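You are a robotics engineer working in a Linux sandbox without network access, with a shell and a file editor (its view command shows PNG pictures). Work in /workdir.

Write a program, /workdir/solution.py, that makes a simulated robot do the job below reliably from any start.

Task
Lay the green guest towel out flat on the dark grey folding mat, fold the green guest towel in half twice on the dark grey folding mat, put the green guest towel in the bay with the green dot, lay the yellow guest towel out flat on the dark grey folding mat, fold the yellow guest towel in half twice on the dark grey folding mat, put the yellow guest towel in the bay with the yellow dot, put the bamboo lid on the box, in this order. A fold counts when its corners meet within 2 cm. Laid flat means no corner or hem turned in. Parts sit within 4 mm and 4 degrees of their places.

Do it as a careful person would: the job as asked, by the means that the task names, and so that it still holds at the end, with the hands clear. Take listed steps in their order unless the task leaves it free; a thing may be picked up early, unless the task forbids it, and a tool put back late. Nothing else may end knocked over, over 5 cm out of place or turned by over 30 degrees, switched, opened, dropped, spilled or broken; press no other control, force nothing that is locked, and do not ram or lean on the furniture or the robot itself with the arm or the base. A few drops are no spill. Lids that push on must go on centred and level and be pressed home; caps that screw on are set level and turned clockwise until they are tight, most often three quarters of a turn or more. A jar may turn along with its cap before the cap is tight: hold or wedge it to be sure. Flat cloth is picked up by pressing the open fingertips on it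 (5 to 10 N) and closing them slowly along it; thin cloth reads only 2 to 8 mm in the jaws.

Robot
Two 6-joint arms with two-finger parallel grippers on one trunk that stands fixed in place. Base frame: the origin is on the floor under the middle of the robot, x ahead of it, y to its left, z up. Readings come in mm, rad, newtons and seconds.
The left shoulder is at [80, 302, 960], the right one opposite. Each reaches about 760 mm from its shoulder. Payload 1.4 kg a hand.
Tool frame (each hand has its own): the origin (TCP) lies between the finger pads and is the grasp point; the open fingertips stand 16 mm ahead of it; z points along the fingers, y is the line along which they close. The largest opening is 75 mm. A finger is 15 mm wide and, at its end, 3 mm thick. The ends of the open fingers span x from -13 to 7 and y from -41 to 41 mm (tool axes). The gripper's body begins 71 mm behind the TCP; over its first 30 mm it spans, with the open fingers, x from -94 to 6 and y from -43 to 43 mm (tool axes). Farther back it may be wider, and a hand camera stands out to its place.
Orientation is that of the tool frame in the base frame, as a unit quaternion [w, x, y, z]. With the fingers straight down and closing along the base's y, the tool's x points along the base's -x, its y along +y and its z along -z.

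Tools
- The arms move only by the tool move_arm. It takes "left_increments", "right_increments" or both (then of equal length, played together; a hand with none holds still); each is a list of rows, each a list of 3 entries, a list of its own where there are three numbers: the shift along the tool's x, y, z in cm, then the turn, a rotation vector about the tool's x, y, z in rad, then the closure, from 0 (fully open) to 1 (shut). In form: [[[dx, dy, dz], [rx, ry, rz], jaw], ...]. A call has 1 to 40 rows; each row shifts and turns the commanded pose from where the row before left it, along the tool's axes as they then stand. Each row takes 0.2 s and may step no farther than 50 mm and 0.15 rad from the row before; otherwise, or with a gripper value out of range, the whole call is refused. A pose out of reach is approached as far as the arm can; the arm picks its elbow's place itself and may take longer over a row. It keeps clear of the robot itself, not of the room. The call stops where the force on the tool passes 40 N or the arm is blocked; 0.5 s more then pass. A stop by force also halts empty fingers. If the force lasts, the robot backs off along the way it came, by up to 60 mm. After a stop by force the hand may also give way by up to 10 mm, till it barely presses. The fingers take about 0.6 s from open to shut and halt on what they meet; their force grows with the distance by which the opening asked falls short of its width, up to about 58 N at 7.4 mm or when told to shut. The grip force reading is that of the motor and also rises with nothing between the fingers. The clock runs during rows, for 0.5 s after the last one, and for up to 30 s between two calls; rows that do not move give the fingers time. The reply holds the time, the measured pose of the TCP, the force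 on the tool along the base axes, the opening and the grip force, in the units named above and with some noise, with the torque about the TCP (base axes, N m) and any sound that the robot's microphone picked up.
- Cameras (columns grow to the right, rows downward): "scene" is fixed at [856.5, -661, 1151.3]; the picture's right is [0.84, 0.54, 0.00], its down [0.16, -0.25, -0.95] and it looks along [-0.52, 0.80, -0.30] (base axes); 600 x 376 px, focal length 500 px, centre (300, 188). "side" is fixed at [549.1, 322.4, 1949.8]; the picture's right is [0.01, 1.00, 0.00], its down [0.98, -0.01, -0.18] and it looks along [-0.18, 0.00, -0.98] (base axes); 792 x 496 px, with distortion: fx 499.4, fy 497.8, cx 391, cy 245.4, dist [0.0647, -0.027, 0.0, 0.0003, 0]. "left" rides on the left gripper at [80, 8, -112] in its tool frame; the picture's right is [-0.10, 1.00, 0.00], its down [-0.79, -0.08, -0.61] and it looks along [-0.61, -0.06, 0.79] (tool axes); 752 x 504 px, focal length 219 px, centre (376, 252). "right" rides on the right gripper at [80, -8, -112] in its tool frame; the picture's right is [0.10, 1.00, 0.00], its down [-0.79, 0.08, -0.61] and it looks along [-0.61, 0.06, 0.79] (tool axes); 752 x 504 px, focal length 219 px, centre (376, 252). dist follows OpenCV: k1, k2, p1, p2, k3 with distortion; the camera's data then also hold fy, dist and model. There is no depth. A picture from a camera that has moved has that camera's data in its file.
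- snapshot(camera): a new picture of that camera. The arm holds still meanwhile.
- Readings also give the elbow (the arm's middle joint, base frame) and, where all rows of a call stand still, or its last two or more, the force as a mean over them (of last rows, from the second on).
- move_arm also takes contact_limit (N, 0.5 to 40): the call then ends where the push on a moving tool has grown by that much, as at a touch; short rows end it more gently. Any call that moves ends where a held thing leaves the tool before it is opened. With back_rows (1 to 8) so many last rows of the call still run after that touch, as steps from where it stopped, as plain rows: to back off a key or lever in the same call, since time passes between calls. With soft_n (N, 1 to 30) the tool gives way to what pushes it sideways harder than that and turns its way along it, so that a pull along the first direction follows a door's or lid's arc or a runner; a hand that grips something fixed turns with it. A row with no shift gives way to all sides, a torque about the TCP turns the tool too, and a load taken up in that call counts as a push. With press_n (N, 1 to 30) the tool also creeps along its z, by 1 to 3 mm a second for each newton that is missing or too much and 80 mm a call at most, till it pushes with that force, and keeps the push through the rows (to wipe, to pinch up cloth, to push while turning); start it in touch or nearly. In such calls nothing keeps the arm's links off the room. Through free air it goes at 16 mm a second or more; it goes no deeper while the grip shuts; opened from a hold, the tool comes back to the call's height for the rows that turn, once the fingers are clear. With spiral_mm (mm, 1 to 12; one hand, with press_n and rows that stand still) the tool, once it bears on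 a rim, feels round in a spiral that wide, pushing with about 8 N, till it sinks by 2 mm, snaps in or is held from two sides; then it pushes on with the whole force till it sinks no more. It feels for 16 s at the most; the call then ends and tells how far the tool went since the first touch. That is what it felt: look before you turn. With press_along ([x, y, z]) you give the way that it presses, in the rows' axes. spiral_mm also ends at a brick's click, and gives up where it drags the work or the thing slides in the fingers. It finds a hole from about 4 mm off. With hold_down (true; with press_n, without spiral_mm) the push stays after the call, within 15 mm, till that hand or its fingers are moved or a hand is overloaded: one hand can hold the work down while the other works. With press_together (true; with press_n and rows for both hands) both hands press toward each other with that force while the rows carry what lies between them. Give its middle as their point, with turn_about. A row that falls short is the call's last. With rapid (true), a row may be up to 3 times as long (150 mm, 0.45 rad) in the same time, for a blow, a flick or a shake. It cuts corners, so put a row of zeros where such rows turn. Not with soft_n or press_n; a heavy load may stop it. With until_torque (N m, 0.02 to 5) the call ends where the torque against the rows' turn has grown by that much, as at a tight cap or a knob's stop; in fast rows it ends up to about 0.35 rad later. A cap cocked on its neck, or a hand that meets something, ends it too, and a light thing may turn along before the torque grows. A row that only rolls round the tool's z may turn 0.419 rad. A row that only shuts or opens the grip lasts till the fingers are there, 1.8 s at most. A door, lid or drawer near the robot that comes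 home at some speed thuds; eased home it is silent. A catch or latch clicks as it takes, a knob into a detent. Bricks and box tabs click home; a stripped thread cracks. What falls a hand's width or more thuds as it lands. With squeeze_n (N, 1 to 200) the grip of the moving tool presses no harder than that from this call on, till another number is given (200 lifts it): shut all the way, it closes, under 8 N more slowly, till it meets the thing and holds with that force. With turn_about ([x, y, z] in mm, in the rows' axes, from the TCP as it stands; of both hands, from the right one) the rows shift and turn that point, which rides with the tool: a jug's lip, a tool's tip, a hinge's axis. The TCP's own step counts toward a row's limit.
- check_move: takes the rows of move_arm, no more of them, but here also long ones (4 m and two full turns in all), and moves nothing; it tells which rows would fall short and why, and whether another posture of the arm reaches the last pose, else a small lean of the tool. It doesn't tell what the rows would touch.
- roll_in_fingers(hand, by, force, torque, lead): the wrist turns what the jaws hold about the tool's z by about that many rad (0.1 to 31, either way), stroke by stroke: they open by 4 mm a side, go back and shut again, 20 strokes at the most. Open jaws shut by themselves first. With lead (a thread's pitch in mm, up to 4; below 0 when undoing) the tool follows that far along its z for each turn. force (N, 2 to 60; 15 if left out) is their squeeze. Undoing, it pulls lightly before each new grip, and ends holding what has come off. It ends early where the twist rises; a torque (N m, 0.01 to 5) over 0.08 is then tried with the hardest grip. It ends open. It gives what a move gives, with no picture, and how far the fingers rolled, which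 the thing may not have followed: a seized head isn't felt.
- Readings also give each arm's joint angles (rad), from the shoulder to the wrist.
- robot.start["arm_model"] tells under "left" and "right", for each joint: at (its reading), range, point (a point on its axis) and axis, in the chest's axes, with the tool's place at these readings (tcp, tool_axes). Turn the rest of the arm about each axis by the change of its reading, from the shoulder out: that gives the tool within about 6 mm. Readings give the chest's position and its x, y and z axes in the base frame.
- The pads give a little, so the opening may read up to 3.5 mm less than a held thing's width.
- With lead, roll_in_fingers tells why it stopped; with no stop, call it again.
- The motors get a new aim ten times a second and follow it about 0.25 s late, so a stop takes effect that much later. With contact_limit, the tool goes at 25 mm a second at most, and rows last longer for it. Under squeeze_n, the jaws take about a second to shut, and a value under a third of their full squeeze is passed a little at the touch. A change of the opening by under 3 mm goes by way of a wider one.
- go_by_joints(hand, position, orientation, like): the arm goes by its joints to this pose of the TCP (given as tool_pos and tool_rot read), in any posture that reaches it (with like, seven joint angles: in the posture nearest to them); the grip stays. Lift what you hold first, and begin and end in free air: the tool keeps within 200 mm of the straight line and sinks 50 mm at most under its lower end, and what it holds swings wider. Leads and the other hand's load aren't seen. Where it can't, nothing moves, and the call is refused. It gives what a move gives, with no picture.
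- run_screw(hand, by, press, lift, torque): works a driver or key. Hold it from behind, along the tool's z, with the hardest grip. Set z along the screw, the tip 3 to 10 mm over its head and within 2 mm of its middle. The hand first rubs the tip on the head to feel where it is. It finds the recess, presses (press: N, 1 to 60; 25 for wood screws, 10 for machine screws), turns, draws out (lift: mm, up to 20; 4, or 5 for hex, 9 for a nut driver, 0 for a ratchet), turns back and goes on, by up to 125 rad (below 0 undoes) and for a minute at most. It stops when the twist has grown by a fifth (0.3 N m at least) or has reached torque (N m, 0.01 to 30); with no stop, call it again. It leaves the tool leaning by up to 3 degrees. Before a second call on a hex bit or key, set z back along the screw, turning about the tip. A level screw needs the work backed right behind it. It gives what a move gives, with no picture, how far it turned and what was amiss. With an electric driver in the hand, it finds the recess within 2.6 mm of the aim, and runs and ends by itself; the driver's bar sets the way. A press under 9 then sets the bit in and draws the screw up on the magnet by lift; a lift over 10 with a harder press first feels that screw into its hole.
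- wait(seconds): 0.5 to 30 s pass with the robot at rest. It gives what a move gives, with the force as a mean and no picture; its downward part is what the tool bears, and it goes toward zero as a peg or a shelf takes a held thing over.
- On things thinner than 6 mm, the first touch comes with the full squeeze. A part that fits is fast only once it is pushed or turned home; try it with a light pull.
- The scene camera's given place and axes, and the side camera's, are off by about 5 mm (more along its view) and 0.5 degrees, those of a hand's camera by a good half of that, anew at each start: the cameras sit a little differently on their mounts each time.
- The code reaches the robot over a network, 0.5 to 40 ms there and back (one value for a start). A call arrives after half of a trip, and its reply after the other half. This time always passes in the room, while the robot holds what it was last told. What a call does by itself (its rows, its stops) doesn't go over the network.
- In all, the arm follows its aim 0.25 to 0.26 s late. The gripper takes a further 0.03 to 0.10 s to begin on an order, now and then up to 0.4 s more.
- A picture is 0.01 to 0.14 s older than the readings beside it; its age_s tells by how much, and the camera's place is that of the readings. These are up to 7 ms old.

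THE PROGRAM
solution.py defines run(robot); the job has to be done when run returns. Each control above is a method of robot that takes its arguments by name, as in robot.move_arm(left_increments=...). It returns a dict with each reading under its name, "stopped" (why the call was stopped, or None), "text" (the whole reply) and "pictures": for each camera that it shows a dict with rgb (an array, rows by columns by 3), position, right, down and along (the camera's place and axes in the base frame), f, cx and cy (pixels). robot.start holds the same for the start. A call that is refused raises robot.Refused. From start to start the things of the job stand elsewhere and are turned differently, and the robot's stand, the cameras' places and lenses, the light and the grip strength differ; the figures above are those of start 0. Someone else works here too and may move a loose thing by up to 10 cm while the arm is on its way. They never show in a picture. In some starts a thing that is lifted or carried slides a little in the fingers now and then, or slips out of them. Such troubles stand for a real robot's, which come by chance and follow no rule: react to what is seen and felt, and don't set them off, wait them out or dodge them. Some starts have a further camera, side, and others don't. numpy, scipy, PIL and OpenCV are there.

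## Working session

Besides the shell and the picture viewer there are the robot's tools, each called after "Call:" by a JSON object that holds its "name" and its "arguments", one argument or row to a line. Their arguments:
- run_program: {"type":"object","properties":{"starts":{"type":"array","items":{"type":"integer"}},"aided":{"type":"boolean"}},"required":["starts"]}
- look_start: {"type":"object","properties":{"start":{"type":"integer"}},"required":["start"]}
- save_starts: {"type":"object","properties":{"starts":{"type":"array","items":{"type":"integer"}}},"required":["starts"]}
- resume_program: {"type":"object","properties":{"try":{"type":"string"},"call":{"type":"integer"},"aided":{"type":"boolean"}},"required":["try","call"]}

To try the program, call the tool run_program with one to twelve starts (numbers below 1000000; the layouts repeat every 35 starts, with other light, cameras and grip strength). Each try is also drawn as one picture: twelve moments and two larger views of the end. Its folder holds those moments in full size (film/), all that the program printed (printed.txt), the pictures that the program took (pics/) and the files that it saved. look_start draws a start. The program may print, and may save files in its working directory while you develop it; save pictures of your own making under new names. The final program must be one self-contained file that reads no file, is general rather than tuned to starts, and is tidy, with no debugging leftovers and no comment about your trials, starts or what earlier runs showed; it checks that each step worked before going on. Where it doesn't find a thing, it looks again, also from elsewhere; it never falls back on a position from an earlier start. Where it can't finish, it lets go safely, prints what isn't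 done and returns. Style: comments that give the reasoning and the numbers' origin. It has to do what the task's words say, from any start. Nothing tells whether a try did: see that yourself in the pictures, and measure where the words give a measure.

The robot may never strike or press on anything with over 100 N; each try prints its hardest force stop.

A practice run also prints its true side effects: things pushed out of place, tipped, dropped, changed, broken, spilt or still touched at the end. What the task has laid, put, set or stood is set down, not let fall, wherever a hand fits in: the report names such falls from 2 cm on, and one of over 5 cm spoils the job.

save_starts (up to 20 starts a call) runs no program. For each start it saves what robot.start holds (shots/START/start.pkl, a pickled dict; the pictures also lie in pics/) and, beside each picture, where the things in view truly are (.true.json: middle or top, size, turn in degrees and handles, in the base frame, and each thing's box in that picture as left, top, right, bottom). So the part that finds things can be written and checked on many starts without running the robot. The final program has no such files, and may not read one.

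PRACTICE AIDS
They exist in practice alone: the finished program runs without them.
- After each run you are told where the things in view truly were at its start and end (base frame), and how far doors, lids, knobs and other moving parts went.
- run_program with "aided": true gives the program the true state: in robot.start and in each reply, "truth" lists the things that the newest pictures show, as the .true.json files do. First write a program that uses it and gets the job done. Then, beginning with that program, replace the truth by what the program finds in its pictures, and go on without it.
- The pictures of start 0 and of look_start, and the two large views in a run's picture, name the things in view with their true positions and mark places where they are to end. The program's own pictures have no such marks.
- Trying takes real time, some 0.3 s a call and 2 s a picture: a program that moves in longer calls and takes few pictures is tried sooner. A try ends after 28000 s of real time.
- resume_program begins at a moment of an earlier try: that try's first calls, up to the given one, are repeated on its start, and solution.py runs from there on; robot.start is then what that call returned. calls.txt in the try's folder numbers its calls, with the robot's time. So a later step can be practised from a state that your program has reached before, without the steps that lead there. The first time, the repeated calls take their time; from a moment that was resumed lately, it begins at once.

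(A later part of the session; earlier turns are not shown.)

View /workdir/view/a.png

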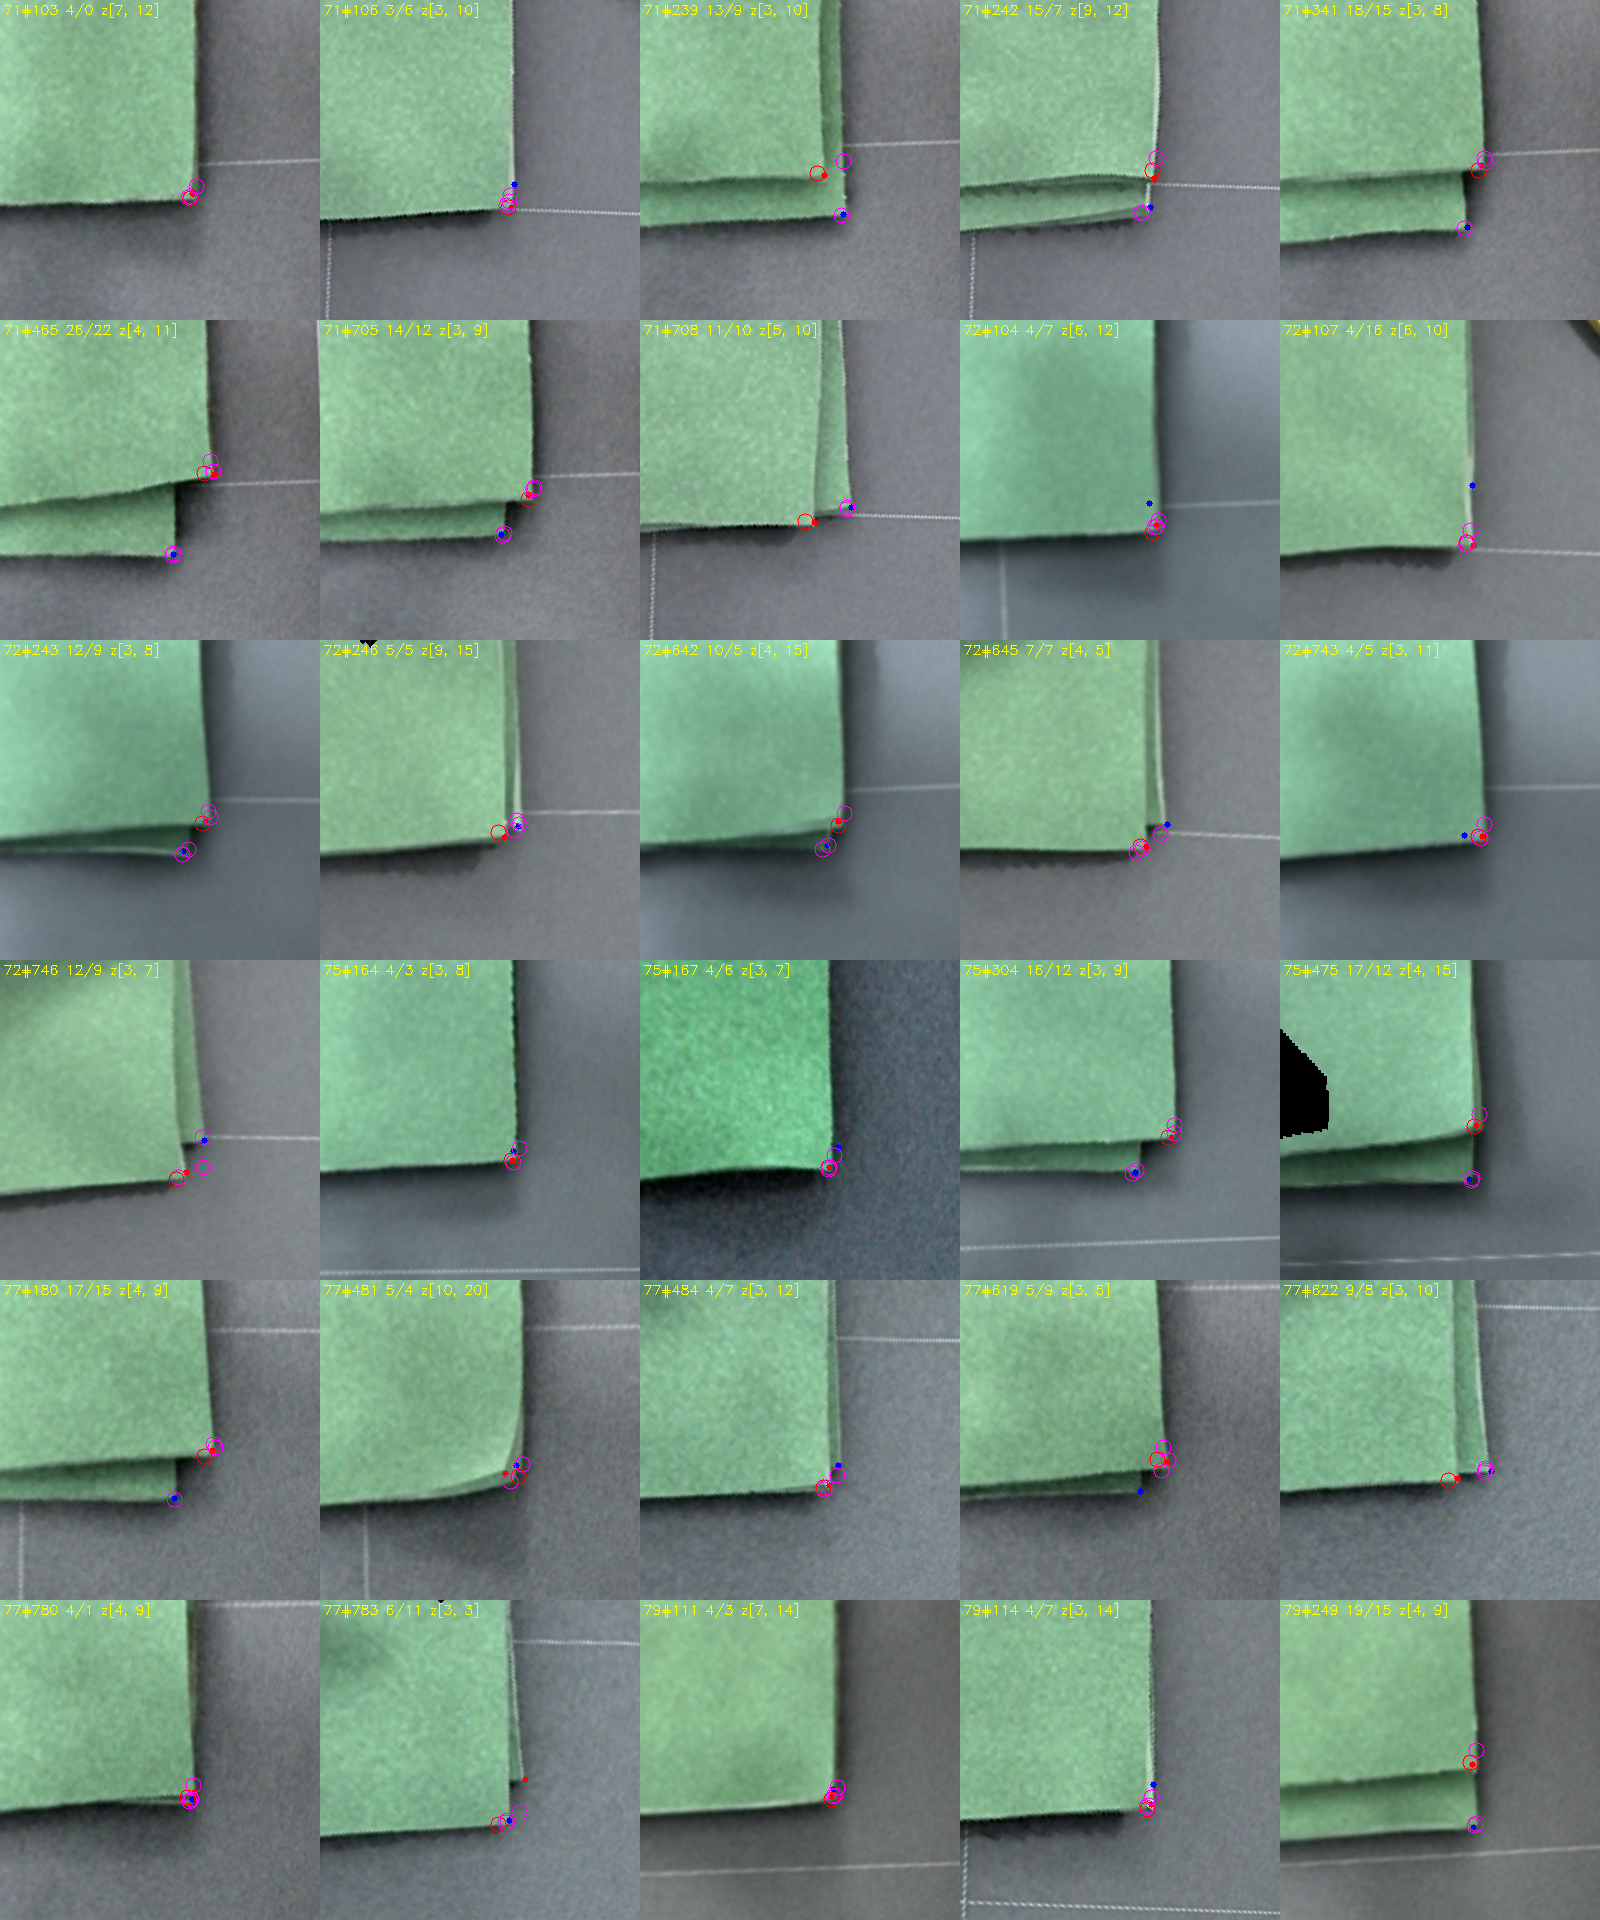

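```bash
cd /workdir && wc -l src/*.py dev.py && cat src/a_base.py
```

```text
   247 src/a_base.py
   205 src/b_cam.py
   235 src/c_clear.py
   123 src/d_find.py
   234 src/e_cloth.py
   217 src/f_look.py
   432 src/g_flat.py
   212 src/h_fold.py
   275 src/i_pack.py
    54 src/j_job.py
   149 dev.py
  2383 total
import contextlib
import copy
import itertools

import cv2
import numpy as np
from scipy import ndimage
from scipy.spatial.transform import Rotation

UP = np.array([0.0, 0.0, 1.0])
FINGERS_DOWN = np.diag([-1.0, 1.0, -1.0])
HANDS = ("left", "right")
COLOURS = ("green", "yellow")

TABLE = 740.0                   # height of the work top; the calibration absorbs what it is off by
MAT = (185.0, 255.0)            # half depth and half width of the folding mat
TOWEL = 250.0                   # side of a guest towel
TIP = 18.0                      # the TCP stands this far over a surface that the fingertips touch
OPEN = 75.0                     # largest opening of the jaws
PINCH_PUSH = 7.5                # N, the middle of the 5 to 10 N that picks up cloth
CASE = (173.0, 88.0)            # half length and half width of the box and of its lid
BAY = 85.0                      # from the middle of the box to that of a bay
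BOX_FLOOR, BOX_TOP = TABLE + 6, TABLE + 55
BOX_SEEN = TABLE + 35           # the height at which views of the box's walls agree best
WALL = 8.0                      # thickness of the box's walls
PLUG, PLATE, KNOB = 8.0, 5.0, 22.0      # heights of the lid's parts, from below
SEAT = BOX_TOP - TABLE - PLUG           # how far the lid is over the table when it sits on the box


class Trouble(Exception):
    """A step could not be done; the text says which."""


class Slip(Trouble):
    """The fingers have missed or lost a towel."""


class Lost(Trouble):
    """A towel is nowhere on or round the mat."""


class Snag(Trouble):
    """A towel clings to a finger of this arm."""

    def __init__(self, arm):
        super().__init__(f"the towel clings to the {arm.name} hand")
        self.arm = arm


def vec(*values):
    return np.array(values, float)


def at(point, z):
    """The point over (or under) this one at height z."""
    return vec(point[0], point[1], z)


def unit(v):
    return v / max(np.linalg.norm(v), 1e-9)


def dist(a, b):
    """Distance in the plane of the table."""
    return float(np.hypot(a[0] - b[0], a[1] - b[1]))


def bearing(v):
    return float(np.arctan2(v[1], v[0]))


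def heading(angle):
    return vec(np.cos(angle), np.sin(angle), 0)


def wrap(angle, period=2 * np.pi):
    return (angle + period / 2) % period - period / 2


def rot(rotvec):
    return cv2.Rodrigues(np.asarray(rotvec, float))[0]


def rotvec(matrix):
    return Rotation.from_matrix(matrix).as_rotvec()


def facing(yaw, lean=0.0):
    """Fingers down and the camera looking along yaw; with lean the fingers point that way as well."""
    return rot(UP * yaw) @ rot([0, -lean, 0]) @ FINGERS_DOWN


def tipped(R, toward, angle):
    """R with the fingers swung from straight down toward a level direction."""
    return rot(np.cross(toward, UP) * angle) @ R


def nudged(p, R, change):
    """The pose after a small shift (change[:3]) and turn (change[3:]), both in base axes."""
    return p + change[:3], rot(change[3:]) @ R


# ---------------------------------------------------------------------------------------------
# Arms
# ---------------------------------------------------------------------------------------------

class Arm:
    """One arm: its reach, what it was last told, and how far its readings are from the truth.

    Link lengths and joint ranges are those of robot.start["arm_model"].
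    """

    UPPER, FORE, FORE_RISE, WRIST = 264.0, 252.2, 0.240, 74.0
    WRIST_TO_TCP = vec(44.0, 0, 166.3)
    CAMERA = vec(80.0, 0, -112.0)
    STIFFNESS = vec(80, 80, 80, 10, 10, 10) * 1000.0      # N mm per rad, from pressing on the table
    # Spread of the unknown errors: joint zeros, sag under the arm's weight, the arm's foot (which also
    # takes up the error of the first estimate of the mat), and the camera's mount.
    SPREAD = np.r_[[0.02, 0.03, 0.03, 0.04, 0.04, 0.04], [0.002, 0.002, 0.01, 0.01],
                   [12, 12, 4, 0.008, 0.008, 0.025], [2.5, 2.5, 2.5, 0.004, 0.004, 0.004]]

    def __init__(self, name, reply):
        self.name = name
        self.side = 1 if name == "left" else -1
        self.foot = vec(60, 300 * self.side, 919)
        self.information = np.diag(self.SPREAD ** -2)
        self.errors = np.zeros(len(self.SPREAD))
        self.read(reply)
        self.jaw = 1 - self.width / OPEN
        self.resync()

    def read(self, reply):
        w, x, y, z = reply[self.name + "_tool_rot"]
        self.reading = vec(*reply[self.name + "_tool_pos"]), Rotation.from_quat([x, y, z, w]).as_matrix()
        self.width, self.squeeze = reply[self.name + "_grip_width"], reply[self.name + "_grip_force"]
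        self.force = vec(*reply.get(self.name + "_mean force", reply[self.name + "_wrist_force"]))

    def resync(self):
        """Take the measured pose as the commanded one, as the robot does after a stop."""
        self.command = self.reading
        self.goal = self.pose
        self.push = 0.0
        self.trim = np.zeros(6)         # added to the commands to make up for the joints' friction

    def chain(self, p, R):
        """Joint points, joint axes, and the room (rad) left to the nearest joint limit; negative if out of reach."""
        wrist = p - R @ self.WRIST_TO_TCP
        out = unit(at(wrist - self.foot, 0))
        across = vec(-out[1], out[0], 0)
        z = R[:, 2]
        pitch = np.arctan2(-z[2], z @ out)
        ahead = out * np.cos(pitch) - UP * np.sin(pitch)
        over = out * np.sin(pitch) + UP * np.cos(pitch)
        shoulder = at(self.foot, 960) + 20 * out
        hinge = wrist - self.WRIST * ahead
        span = hinge - shoulder
        length = np.linalg.norm(span)
        cos_bend = (length ** 2 - self.UPPER ** 2 - self.FORE ** 2) / (2 * self.UPPER * self.FORE)
        bend = np.arccos(np.clip(cos_bend, -1, 1))
        lean = np.arctan2(span @ out, span[2]) - np.arctan2(self.FORE * np.sin(bend),
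                                                            self.UPPER + self.FORE * np.cos(bend))
        elbow = shoulder + self.UPPER * (out * np.sin(lean) + UP * np.cos(lean))
        flex = pitch - (lean + bend + self.FORE_RISE - np.pi / 2)
        roll = np.arctan2(R[:, 1] @ over, -R[:, 0] @ over)
        # The elbow is kept 0.3 rad short of straight, where the arm could no longer follow.
        room = min(bend - 0.3 - 4 * max(cos_bend - 1, 0), 2.8 - bend, 1.536 - abs(flex), 2.059 - abs(roll),
                   2.059 - lean, 1.536 - abs(np.arcsin(np.clip(z @ across, -1, 1))))
        points = np.array([self.foot, shoulder, elbow, hinge, wrist, wrist])
        return points, np.array([UP, across, across, across, over, z]), room

    def jacobian(self, p, R):
        points, axes, _ = self.chain(p, R)
        return np.vstack([np.cross(axes, p - points).T, axes.T]), points, axes

    def error_terms(self, p, R):
        """How each unknown error moves the tool (all but the last six) and its camera (all of them)."""
        J, points, axes = self.jacobian(p, R)
        # Rough link masses (kg): they only give the sag its shape, its size is fitted.
        centres = np.array([points[1:3].mean(0), points[2:4].mean(0), points[3], (points[5] + p) / 2])
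        weights = -9.81e-3 * np.outer([1.3, 1.0, 0.85, 0.7], UP)
        load = [np.cross(centres[j - 1:] - points[j], weights[j - 1:]).sum(0) @ axes[j] for j in range(1, 5)]
        foot = np.eye(6)
        foot[:3, 3:] = np.cross(np.eye(3), p - self.foot).T
        mount = np.kron(np.eye(2), R)
        mount[:3, 3:] = np.cross(R @ self.CAMERA, R.T).T
        return np.hstack([J, J[:, 1:5] * load, foot, mount])

    def tool_error(self, p, R):
        return self.error_terms(p, R)[:, :-6] @ self.errors[:-6]

    @property
    def pose(self):
        """Where the tool truly is."""
        return nudged(*self.reading, self.tool_error(*self.reading))

    @property
    def tip(self):
        """The point between the fingertips."""
        p, R = self.pose
        return p + TIP * R[:, 2]

    def give(self):
        """By how many mm the hand gives way for each newton that pushes it up."""
        return float((self.jacobian(*self.reading)[0][2] ** 2 / self.STIFFNESS).sum())

    def as_read(self, p, R):
        """What the readings say when the tool truly is at this pose."""
        rough = nudged(p, R, -self.tool_error(p, R))
        return nudged(p, R, -self.tool_error(*rough))

    def learn(self, terms, change, information):
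        """Kalman update with one measured error of the camera's pose."""
        weight = np.linalg.inv(np.linalg.inv(information) + np.diag(vec(0.6, 0.6, 0.6, 0.002, 0.002, 0.002) ** 2))
        self.information = self.information + terms.T @ weight @ terms
        self.errors = self.errors + np.linalg.solve(self.information,
                                                    terms.T @ weight @ (change - terms @ self.errors))

    def outward(self, p):
        return bearing(p[:2] - self.foot[:2])

    def leaned(self, p, R, room=0.1):
        """R, leaned outward (or a little inward) no more than it takes to reach p."""
        error = self.tool_error(p, R)
        for angle in sorted(np.arange(-16, 57) * 0.025, key=abs):
            leaning = tipped(R, heading(self.outward(p)), angle)
            if self.chain(*nudged(p, leaning, -error))[2] >= room:
                return leaning
        raise Trouble(f"the {self.name} hand cannot reach {np.round(p)}")

    def nearer(self, p, lean):
        """p, drawn toward the shoulder until the hand reaches it with no more than this lean."""
        R = facing(self.outward(p), lean)
        while self.chain(p, R)[2] < 0.15 and dist(p, self.foot) > 300:
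            p = p - 10 * heading(self.outward(p))
        return p

    def downward(self, p, yaw=None, lean=0.0):
        """facing(yaw, lean), by default away from the shoulder, and leaned further if p is out of reach."""
        return self.leaned(p, facing(self.outward(p) if yaw is None else yaw, lean))

    def command_for(self, p, R, push):
        """The command that brings the tool to this pose and has it bear down there with push (N)."""
        p, R = nudged(*self.as_read(p, R), self.trim)
        if push:
            J = self.jacobian(p, R)[0]
            p, R = nudged(p, R, J @ (-push * J[2] / self.STIFFNESS))
        return p, R
```

```bash
cd /workdir && cat src/e_cloth.py
```

```text
# ---------------------------------------------------------------------------------------------
# The towel's outline
# ---------------------------------------------------------------------------------------------

SPACING = 2.0       # mm between the points of an outline


def line_through(points):
    """A point and the direction of the best line, pointing from the first point to the last, and the scatter."""
    middle = points.mean(0)
    _, spread, axes = np.linalg.svd(points - middle, full_matrices=False)
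    return middle, axes[0] * np.sign(axes[0] @ (points[-1] - points[0])), spread[1] / np.sqrt(len(points))


def crossing(first, second):
    (p, d), (q, e) = first[:2], second[:2]
    return p + d * np.cross(q - p, e)[2] / np.cross(d, e)[2]


class Corner:
    """A point of the outline that juts out: one of the towel's own corners, or just the end of a fold."""

    def __init__(self, shape, index, reach):
        self.index = index
        sides = [line_through(shape.at(index + way * np.arange(3, max(7, min(20, room - 2)))))
                 for way, room in zip((-1, 1), reach)]
        self.angle = float(np.arccos(np.clip(sides[0][1] @ sides[1][1], -1, 1)))
        self.inward = unit(sides[0][1] + sides[1][1])
        self.tip = crossing(*sides) if 0.3 < self.angle < 2.8 else shape.at(index)
        self.blunt = float(np.linalg.norm(shape.at(index + np.arange(-5, 6)) - self.tip, axis=1).min())
        if self.blunt > 8:
            self.tip = shape.at(index)
        self.wavy = max(side[2] for side in sides)
        fan = np.array([self.tip + rot(UP * turn * self.angle) @ self.inward * radius
                        for radius in (14, 20, 26, 32, 38, 44) for turn in (-0.25, -0.12, 0, 0.12, 0.25)])
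        self.shading = float(np.std(shape.grid.read(shape.light, fan)))
        self.hidden = bool(shape.grid.read(shape.near_unseen, self.tip[None])[0] > 0.5)
        self.odds = (np.exp(-((self.angle - 1.53) / 0.45) ** 2 - (self.blunt / 6) ** 2 - (self.wavy / 1.5) ** 2
                            - (self.shading / 0.15) ** 2) * (0.2 if self.hidden else 1))


class Shape:
    """A towel as seen from above: its outline, anticlockwise, and the corners of that."""

    def __init__(self, grid, cover, light):
        self.grid, self.light = grid, light
        self.near_unseen = np.float32(ndimage.binary_dilation(np.isnan(cover), iterations=int(10 / grid.cell)))
        cover = cv2.GaussianBlur(np.nan_to_num(cover), (0, 0), 1.2 / grid.cell)
        labels, count = ndimage.label(ndimage.binary_opening(cover > 0.5, iterations=2))
        sizes = np.bincount(labels.ravel())[1:] * grid.cell ** 2
        if not count or sizes.max() < 5000:
            raise Trouble("the towel is not in sight")
        self.mask = ndimage.binary_fill_holes(ndimage.binary_dilation(labels == sizes.argmax() + 1, iterations=3)
                                              & (cover > 0.5))
        self.area = self.mask.sum() * grid.cell ** 2
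        self.middle = at(grid.place(ndimage.center_of_mass(self.mask)), TABLE)
        contours = cv2.findContours(np.uint8(self.mask), cv2.RETR_EXTERNAL, cv2.CHAIN_APPROX_NONE)[0]
        points = grid.place(max(contours, key=len)[:, 0, ::-1])
        points[:, 2] = TABLE
        points = ndimage.gaussian_filter1d(points, 1.5 / grid.cell, axis=0, mode="wrap")
        if np.cross(points - self.middle, np.roll(points, -1, 0) - self.middle)[:, 2].sum() < 0:
            points = points[::-1]
        way = np.r_[0, np.cumsum(np.linalg.norm(np.roll(points, -1, 0) - points, axis=1))]
        self.outline = np.array([np.interp(np.arange(0, way[-1], SPACING), way[:-1], column, period=way[-1])
                                 for column in points.T]).T
        self.whole = grid.read(self.near_unseen, self.outline).mean() < 0.02
        self.turn = self.turning(8)
        peaks = np.flatnonzero((np.abs(self.turn) > 0.55)
                               & (np.abs(self.turn) == ndimage.maximum_filter1d(np.abs(self.turn), 13, mode="wrap")))
        gaps = (np.roll(peaks, -1) - peaks - 1) % len(self.outline) + 1
        self.corners = [Corner(self, peak, (gaps[k - 1], gaps[k])) for k, peak in enumerate(peaks) if self.turn[peak] > 0]

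    def at(self, index):
        return self.outline[index % len(self.outline)]

    def turning(self, reach):
        before = self.outline - np.roll(self.outline, reach, 0)
        after = np.roll(self.outline, -reach, 0) - self.outline
        return np.arctan2(np.cross(before, after)[:, 2], (before * after).sum(1))

    def square(self):
        """The four corners, anticlockwise, if the towel lies open with none turned in; else None."""
        corners = sorted(sorted(self.corners, key=lambda corner: -corner.odds)[:4], key=lambda corner: corner.index)
        if len(corners) < 4 or any(abs(c.angle - np.pi / 2) > 0.5 or c.blunt > 7 for c in corners):
            return None
        tips = np.array([corner.tip for corner in corners])
        sides = np.linalg.norm(tips - np.roll(tips, 1, 0), axis=1)
        spanned = np.cross(tips[2] - tips[0], tips[3] - tips[1])[2] / 2
        return tips if sides.min() > 0.75 * TOWEL and sides.max() < 1.08 * TOWEL and abs(self.area / spanned - 1) < 0.08 else None

    def side(self, yaw):
        """The points, in order, of the side that faces about yaw."""
        out = heading(yaw)
        normals = np.cross(np.roll(self.outline, -4, 0) - np.roll(self.outline, 4, 0), UP)
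        points = self.outline[(normals @ out > 0.85 * np.linalg.norm(normals, axis=1))
                              & (self.outline @ out > (self.outline @ out).max() - 40)]
        if len(points) < 20:
            raise Trouble("the towel has no four straight sides")
        return points[np.argsort(points @ np.cross(UP, out))][4:-4]

    def rectangle(self, yaw):
        """The outline as a block whose x points to the side that faces about yaw, and its share of the block's area."""
        for _ in range(2):
            yaw = bearing(line_through(self.side(yaw))[1]) - np.pi / 2
        front, left, back, right = (np.median(self.side(out) @ heading(out)) for out in yaw + np.arange(4) * np.pi / 2)
        block = Block(rot(UP * yaw) @ vec(front - back, left - right, 0) / 2, yaw, ((front + back) / 2, (left + right) / 2), TABLE)
        return block, self.area / (4 * block.half.prod())

    def hem(self, corner, way):
        """How many points the outline runs on from a corner (way: +1 or -1) without a kink."""
        count = 12
        while count * SPACING < TOWEL and abs(self.turn[(corner.index + way * count) % len(self.turn)]) < 0.5:
            count += 1
        return count


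def cloth(colours, colour):
    """1 for the towel of that colour (for yellow, bamboo too), 0 for the mat and the table."""
    return green(colours) if colour == "green" else ramp(colours[..., 1] - colours[..., 2], 0.1, 0.6)


def at_fingertip(arm, view, second, colour):
    """Whether the towel's colour fills the place just ahead of either fingertip, while a second view shows none
    on the table behind that place."""
    p, R = arm.pose
    patch = vec(*[(0, arm.width / 2 - inward, ahead) for inward in (0, 4, 8) for ahead in (30, 40, 50)])
    near = np.array([patch, patch * (1, -1, 1)]) @ R.T + p
    behind = view.p + (near - view.p) * (view.p[2] - TABLE) / np.maximum(view.p[2] - near[..., 2:], 1)
    own, other = (np.nan_to_num(cloth(v.sample(v.pixels(points)), colour)).mean(1) for v, points in ((view, near), (second, behind)))
    return bool(((own > 0.6) & (other < 0.3)).any())


def towel_shape(views, colour, area, blocks, height=5.0):
    """The outline of the towel of that colour within an area of the table. What lies higher seems to shift from
    view to view, so only what all views take for towel counts."""
    grid = Map(Block(area.p, area.yaw, area.half, TABLE + height), 1.25)
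    covers, lights = [], []
    for view in views:
        colours = grid.colours(view.without(blocks))
        light, greener, bluer = tints(colours)
        grey = (np.abs(greener - 0.03) < 0.1) & (np.abs(bluer - 0.05) < 0.15) & (light < np.nanmedian(light) + 0.1)
        if grey.sum() > 2000:
            colours = colours - np.median(colours[grey], 0)       # the mat sets the white balance
        covers.append(cloth(colours, colour))
        lights.append(colours.mean(2))
    seen = np.maximum(np.isfinite(lights).sum(0), 1)
    return Shape(grid, np.fmin.reduce(covers), np.nansum(lights, 0) / seen)


class Closeup:
    """The open corner of a folded towel in one picture, from about above it. The origin is where the top layer's
    corner is expected; the coordinates (mm) run toward the hems and toward the open end."""

    STEPS = np.arange(-100, 45, 0.5)

    def __init__(self, view, colour, origin, hems, end, boxed):
        self.view, self.origin, self.axes = view, origin, np.array([hems, end])
        colours = view.sample(view.pixels(origin + self.STEPS[:, None, None] * hems + self.STEPS[:, None] * end))
        self.seen = np.isfinite(colours[..., 0])
        middle = np.ix_(*[np.abs(self.STEPS + 42) < 15] * 2)
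        beyond = self.seen & (np.abs(np.maximum.outer(self.STEPS, self.STEPS) - 19) < 5)
        if not (self.seen[middle].any() and beyond.any()):
            raise Trouble("the towel's corner is hidden")
        colours = np.nan_to_num(colours - np.nanmedian(colours[middle], (0, 1)))
        self.light = cv2.GaussianBlur(colours.mean(2), (0, 0), 1.2)
        _, greener, bluer = tints(cv2.GaussianBlur(colours, (0, 0), 1.8))
        # Bamboo is redder than the yellow towel, whose shaded layers are redder too but also less blue.
        tint = np.minimum(greener, greener - bluer) if colour == "green" else greener - 0.25 * bluer if boxed else -bluer
        cover = tint > (0.5 if boxed else 0.65) * np.median(tint[beyond])
        labels = ndimage.label(ndimage.binary_opening(cover & self.seen, iterations=3))[0]
        self.mask = ndimage.binary_fill_holes(labels == np.bincount(labels[middle].ravel(), minlength=2)[1:].argmax() + 1)
        if self.mask[middle].sum() < 0.5 * self.seen[middle].sum() or self.mask[beyond].mean() > 0.5:
            raise Trouble("the folded towel is not where it was laid")

    def read(self, image, points):
        return ndimage.map_coordinates(np.float32(image), np.moveaxis((points - self.STEPS[0]) * 2, -1, 0), order=1, mode="nearest")

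    def lines(self, axis, other):
        """Offsets, slopes and points of short lines across that axis, which end 4 mm short of a place on the other."""
        offsets, slopes, along = np.arange(-55, 35, 0.5), np.linspace(-0.5, 0.5, 21), np.linspace(-13, 13, 24)
        across = offsets[:, None, None] + slopes[:, None] * along
        return offsets, slopes, np.stack(np.broadcast_arrays(across, along + other - 17)[::1 - 2 * axis], -1)

    def top_edge(self, axis, other):
        """Where on that axis the innermost line lies across which it gets darker outward. The top layer's edge makes
        a step of 0.2 or more within 2 mm; wrinkles and grain stay under 0.085."""
        offsets, slopes, points = self.lines(axis, other)
        light = self.read(np.where(self.mask, self.light, self.light - 0.3), points)
        strength = np.percentile(ndimage.maximum_filter1d(light[:-4] - light[4:], 3, axis=0), 30, axis=2)
        best = strength.max(1)
        clear = np.flatnonzero((best > 0.085) & (best == ndimage.maximum_filter1d(best, 5)))
        if not len(clear):
            raise Trouble("the towel's top layer cannot be made out")
        return offsets[clear[0]] + 17 * slopes[strength[clear[0]].argmax()]

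    def outer_edge(self, axis, other):
        """Where on that axis the line lies along which the outline runs."""
        offsets, slopes, points = self.lines(axis, other)
        cover = self.read(self.mask, points).mean(2)
        k, slope = np.unravel_index((cover[:-4] - cover[4:]).argmax(), cover[4:].shape)
        return offsets[k + 2] + 12 * slopes[slope]

    def tips(self):
        """The points at which the outline juts out toward the hems and the end."""
        contour = max(cv2.findContours(np.uint8(self.mask), cv2.RETR_EXTERNAL, cv2.CHAIN_APPROX_NONE)[0], key=len)
        points = ndimage.gaussian_filter1d(contour[:, 0, ::-1] / 2 + self.STEPS[0], 1.5, axis=0, mode="wrap")
        sides = [np.roll(points, way, 0) - points for way in (-10, 10)]
        jut = -sum(side / np.maximum(np.linalg.norm(side, axis=1, keepdims=True), 0.1) for side in sides)
        sharp = np.linalg.norm(jut, axis=1)         # 1.4 at a right angle
        outward = ((self.read(ndimage.minimum_filter(self.seen, 15), points) > 0.9) & (self.read(self.mask, points - 2 * jut) > 0.5)
                   & (jut.sum(1) > 1.1 * sharp) & (sharp > 0.4) & (points > -70).all(1))
        if not outward.any():
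            raise Trouble("the towel's corner cannot be made out")
        outmost = points[outward][points[outward].sum(1).argmax()]
        near = outward & (np.linalg.norm(points - outmost, axis=1) < 30) & (sharp > 0.65)
        return [outmost, *points[near & (sharp == ndimage.maximum_filter1d(sharp, 11, mode="wrap"))]]

    def corners(self, drop):
        """The top layer's corner, and those that show of the layers that lie by about drop below it."""
        top = vec(0, -25)
        for axis in (0, 1, 0, 1):
            top[axis] = self.top_edge(axis, top[1 - axis])
        tips = self.tips()
        # A layer that sticks out along one side has its corner at least that far out, even if no tip shows.
        lower = np.array(tips + [(top[0] - 3, self.outer_edge(1, min(top[0], tips[0][0]) - 4))])
        eye = self.view.p - self.origin
        lower = lower + (lower - self.axes @ eye) * drop / eye[2]
        return self.origin + np.vstack([top, lower]) @ self.axes


def farthest(points):
    return max(dist(a, b) for a in points for b in points)
```

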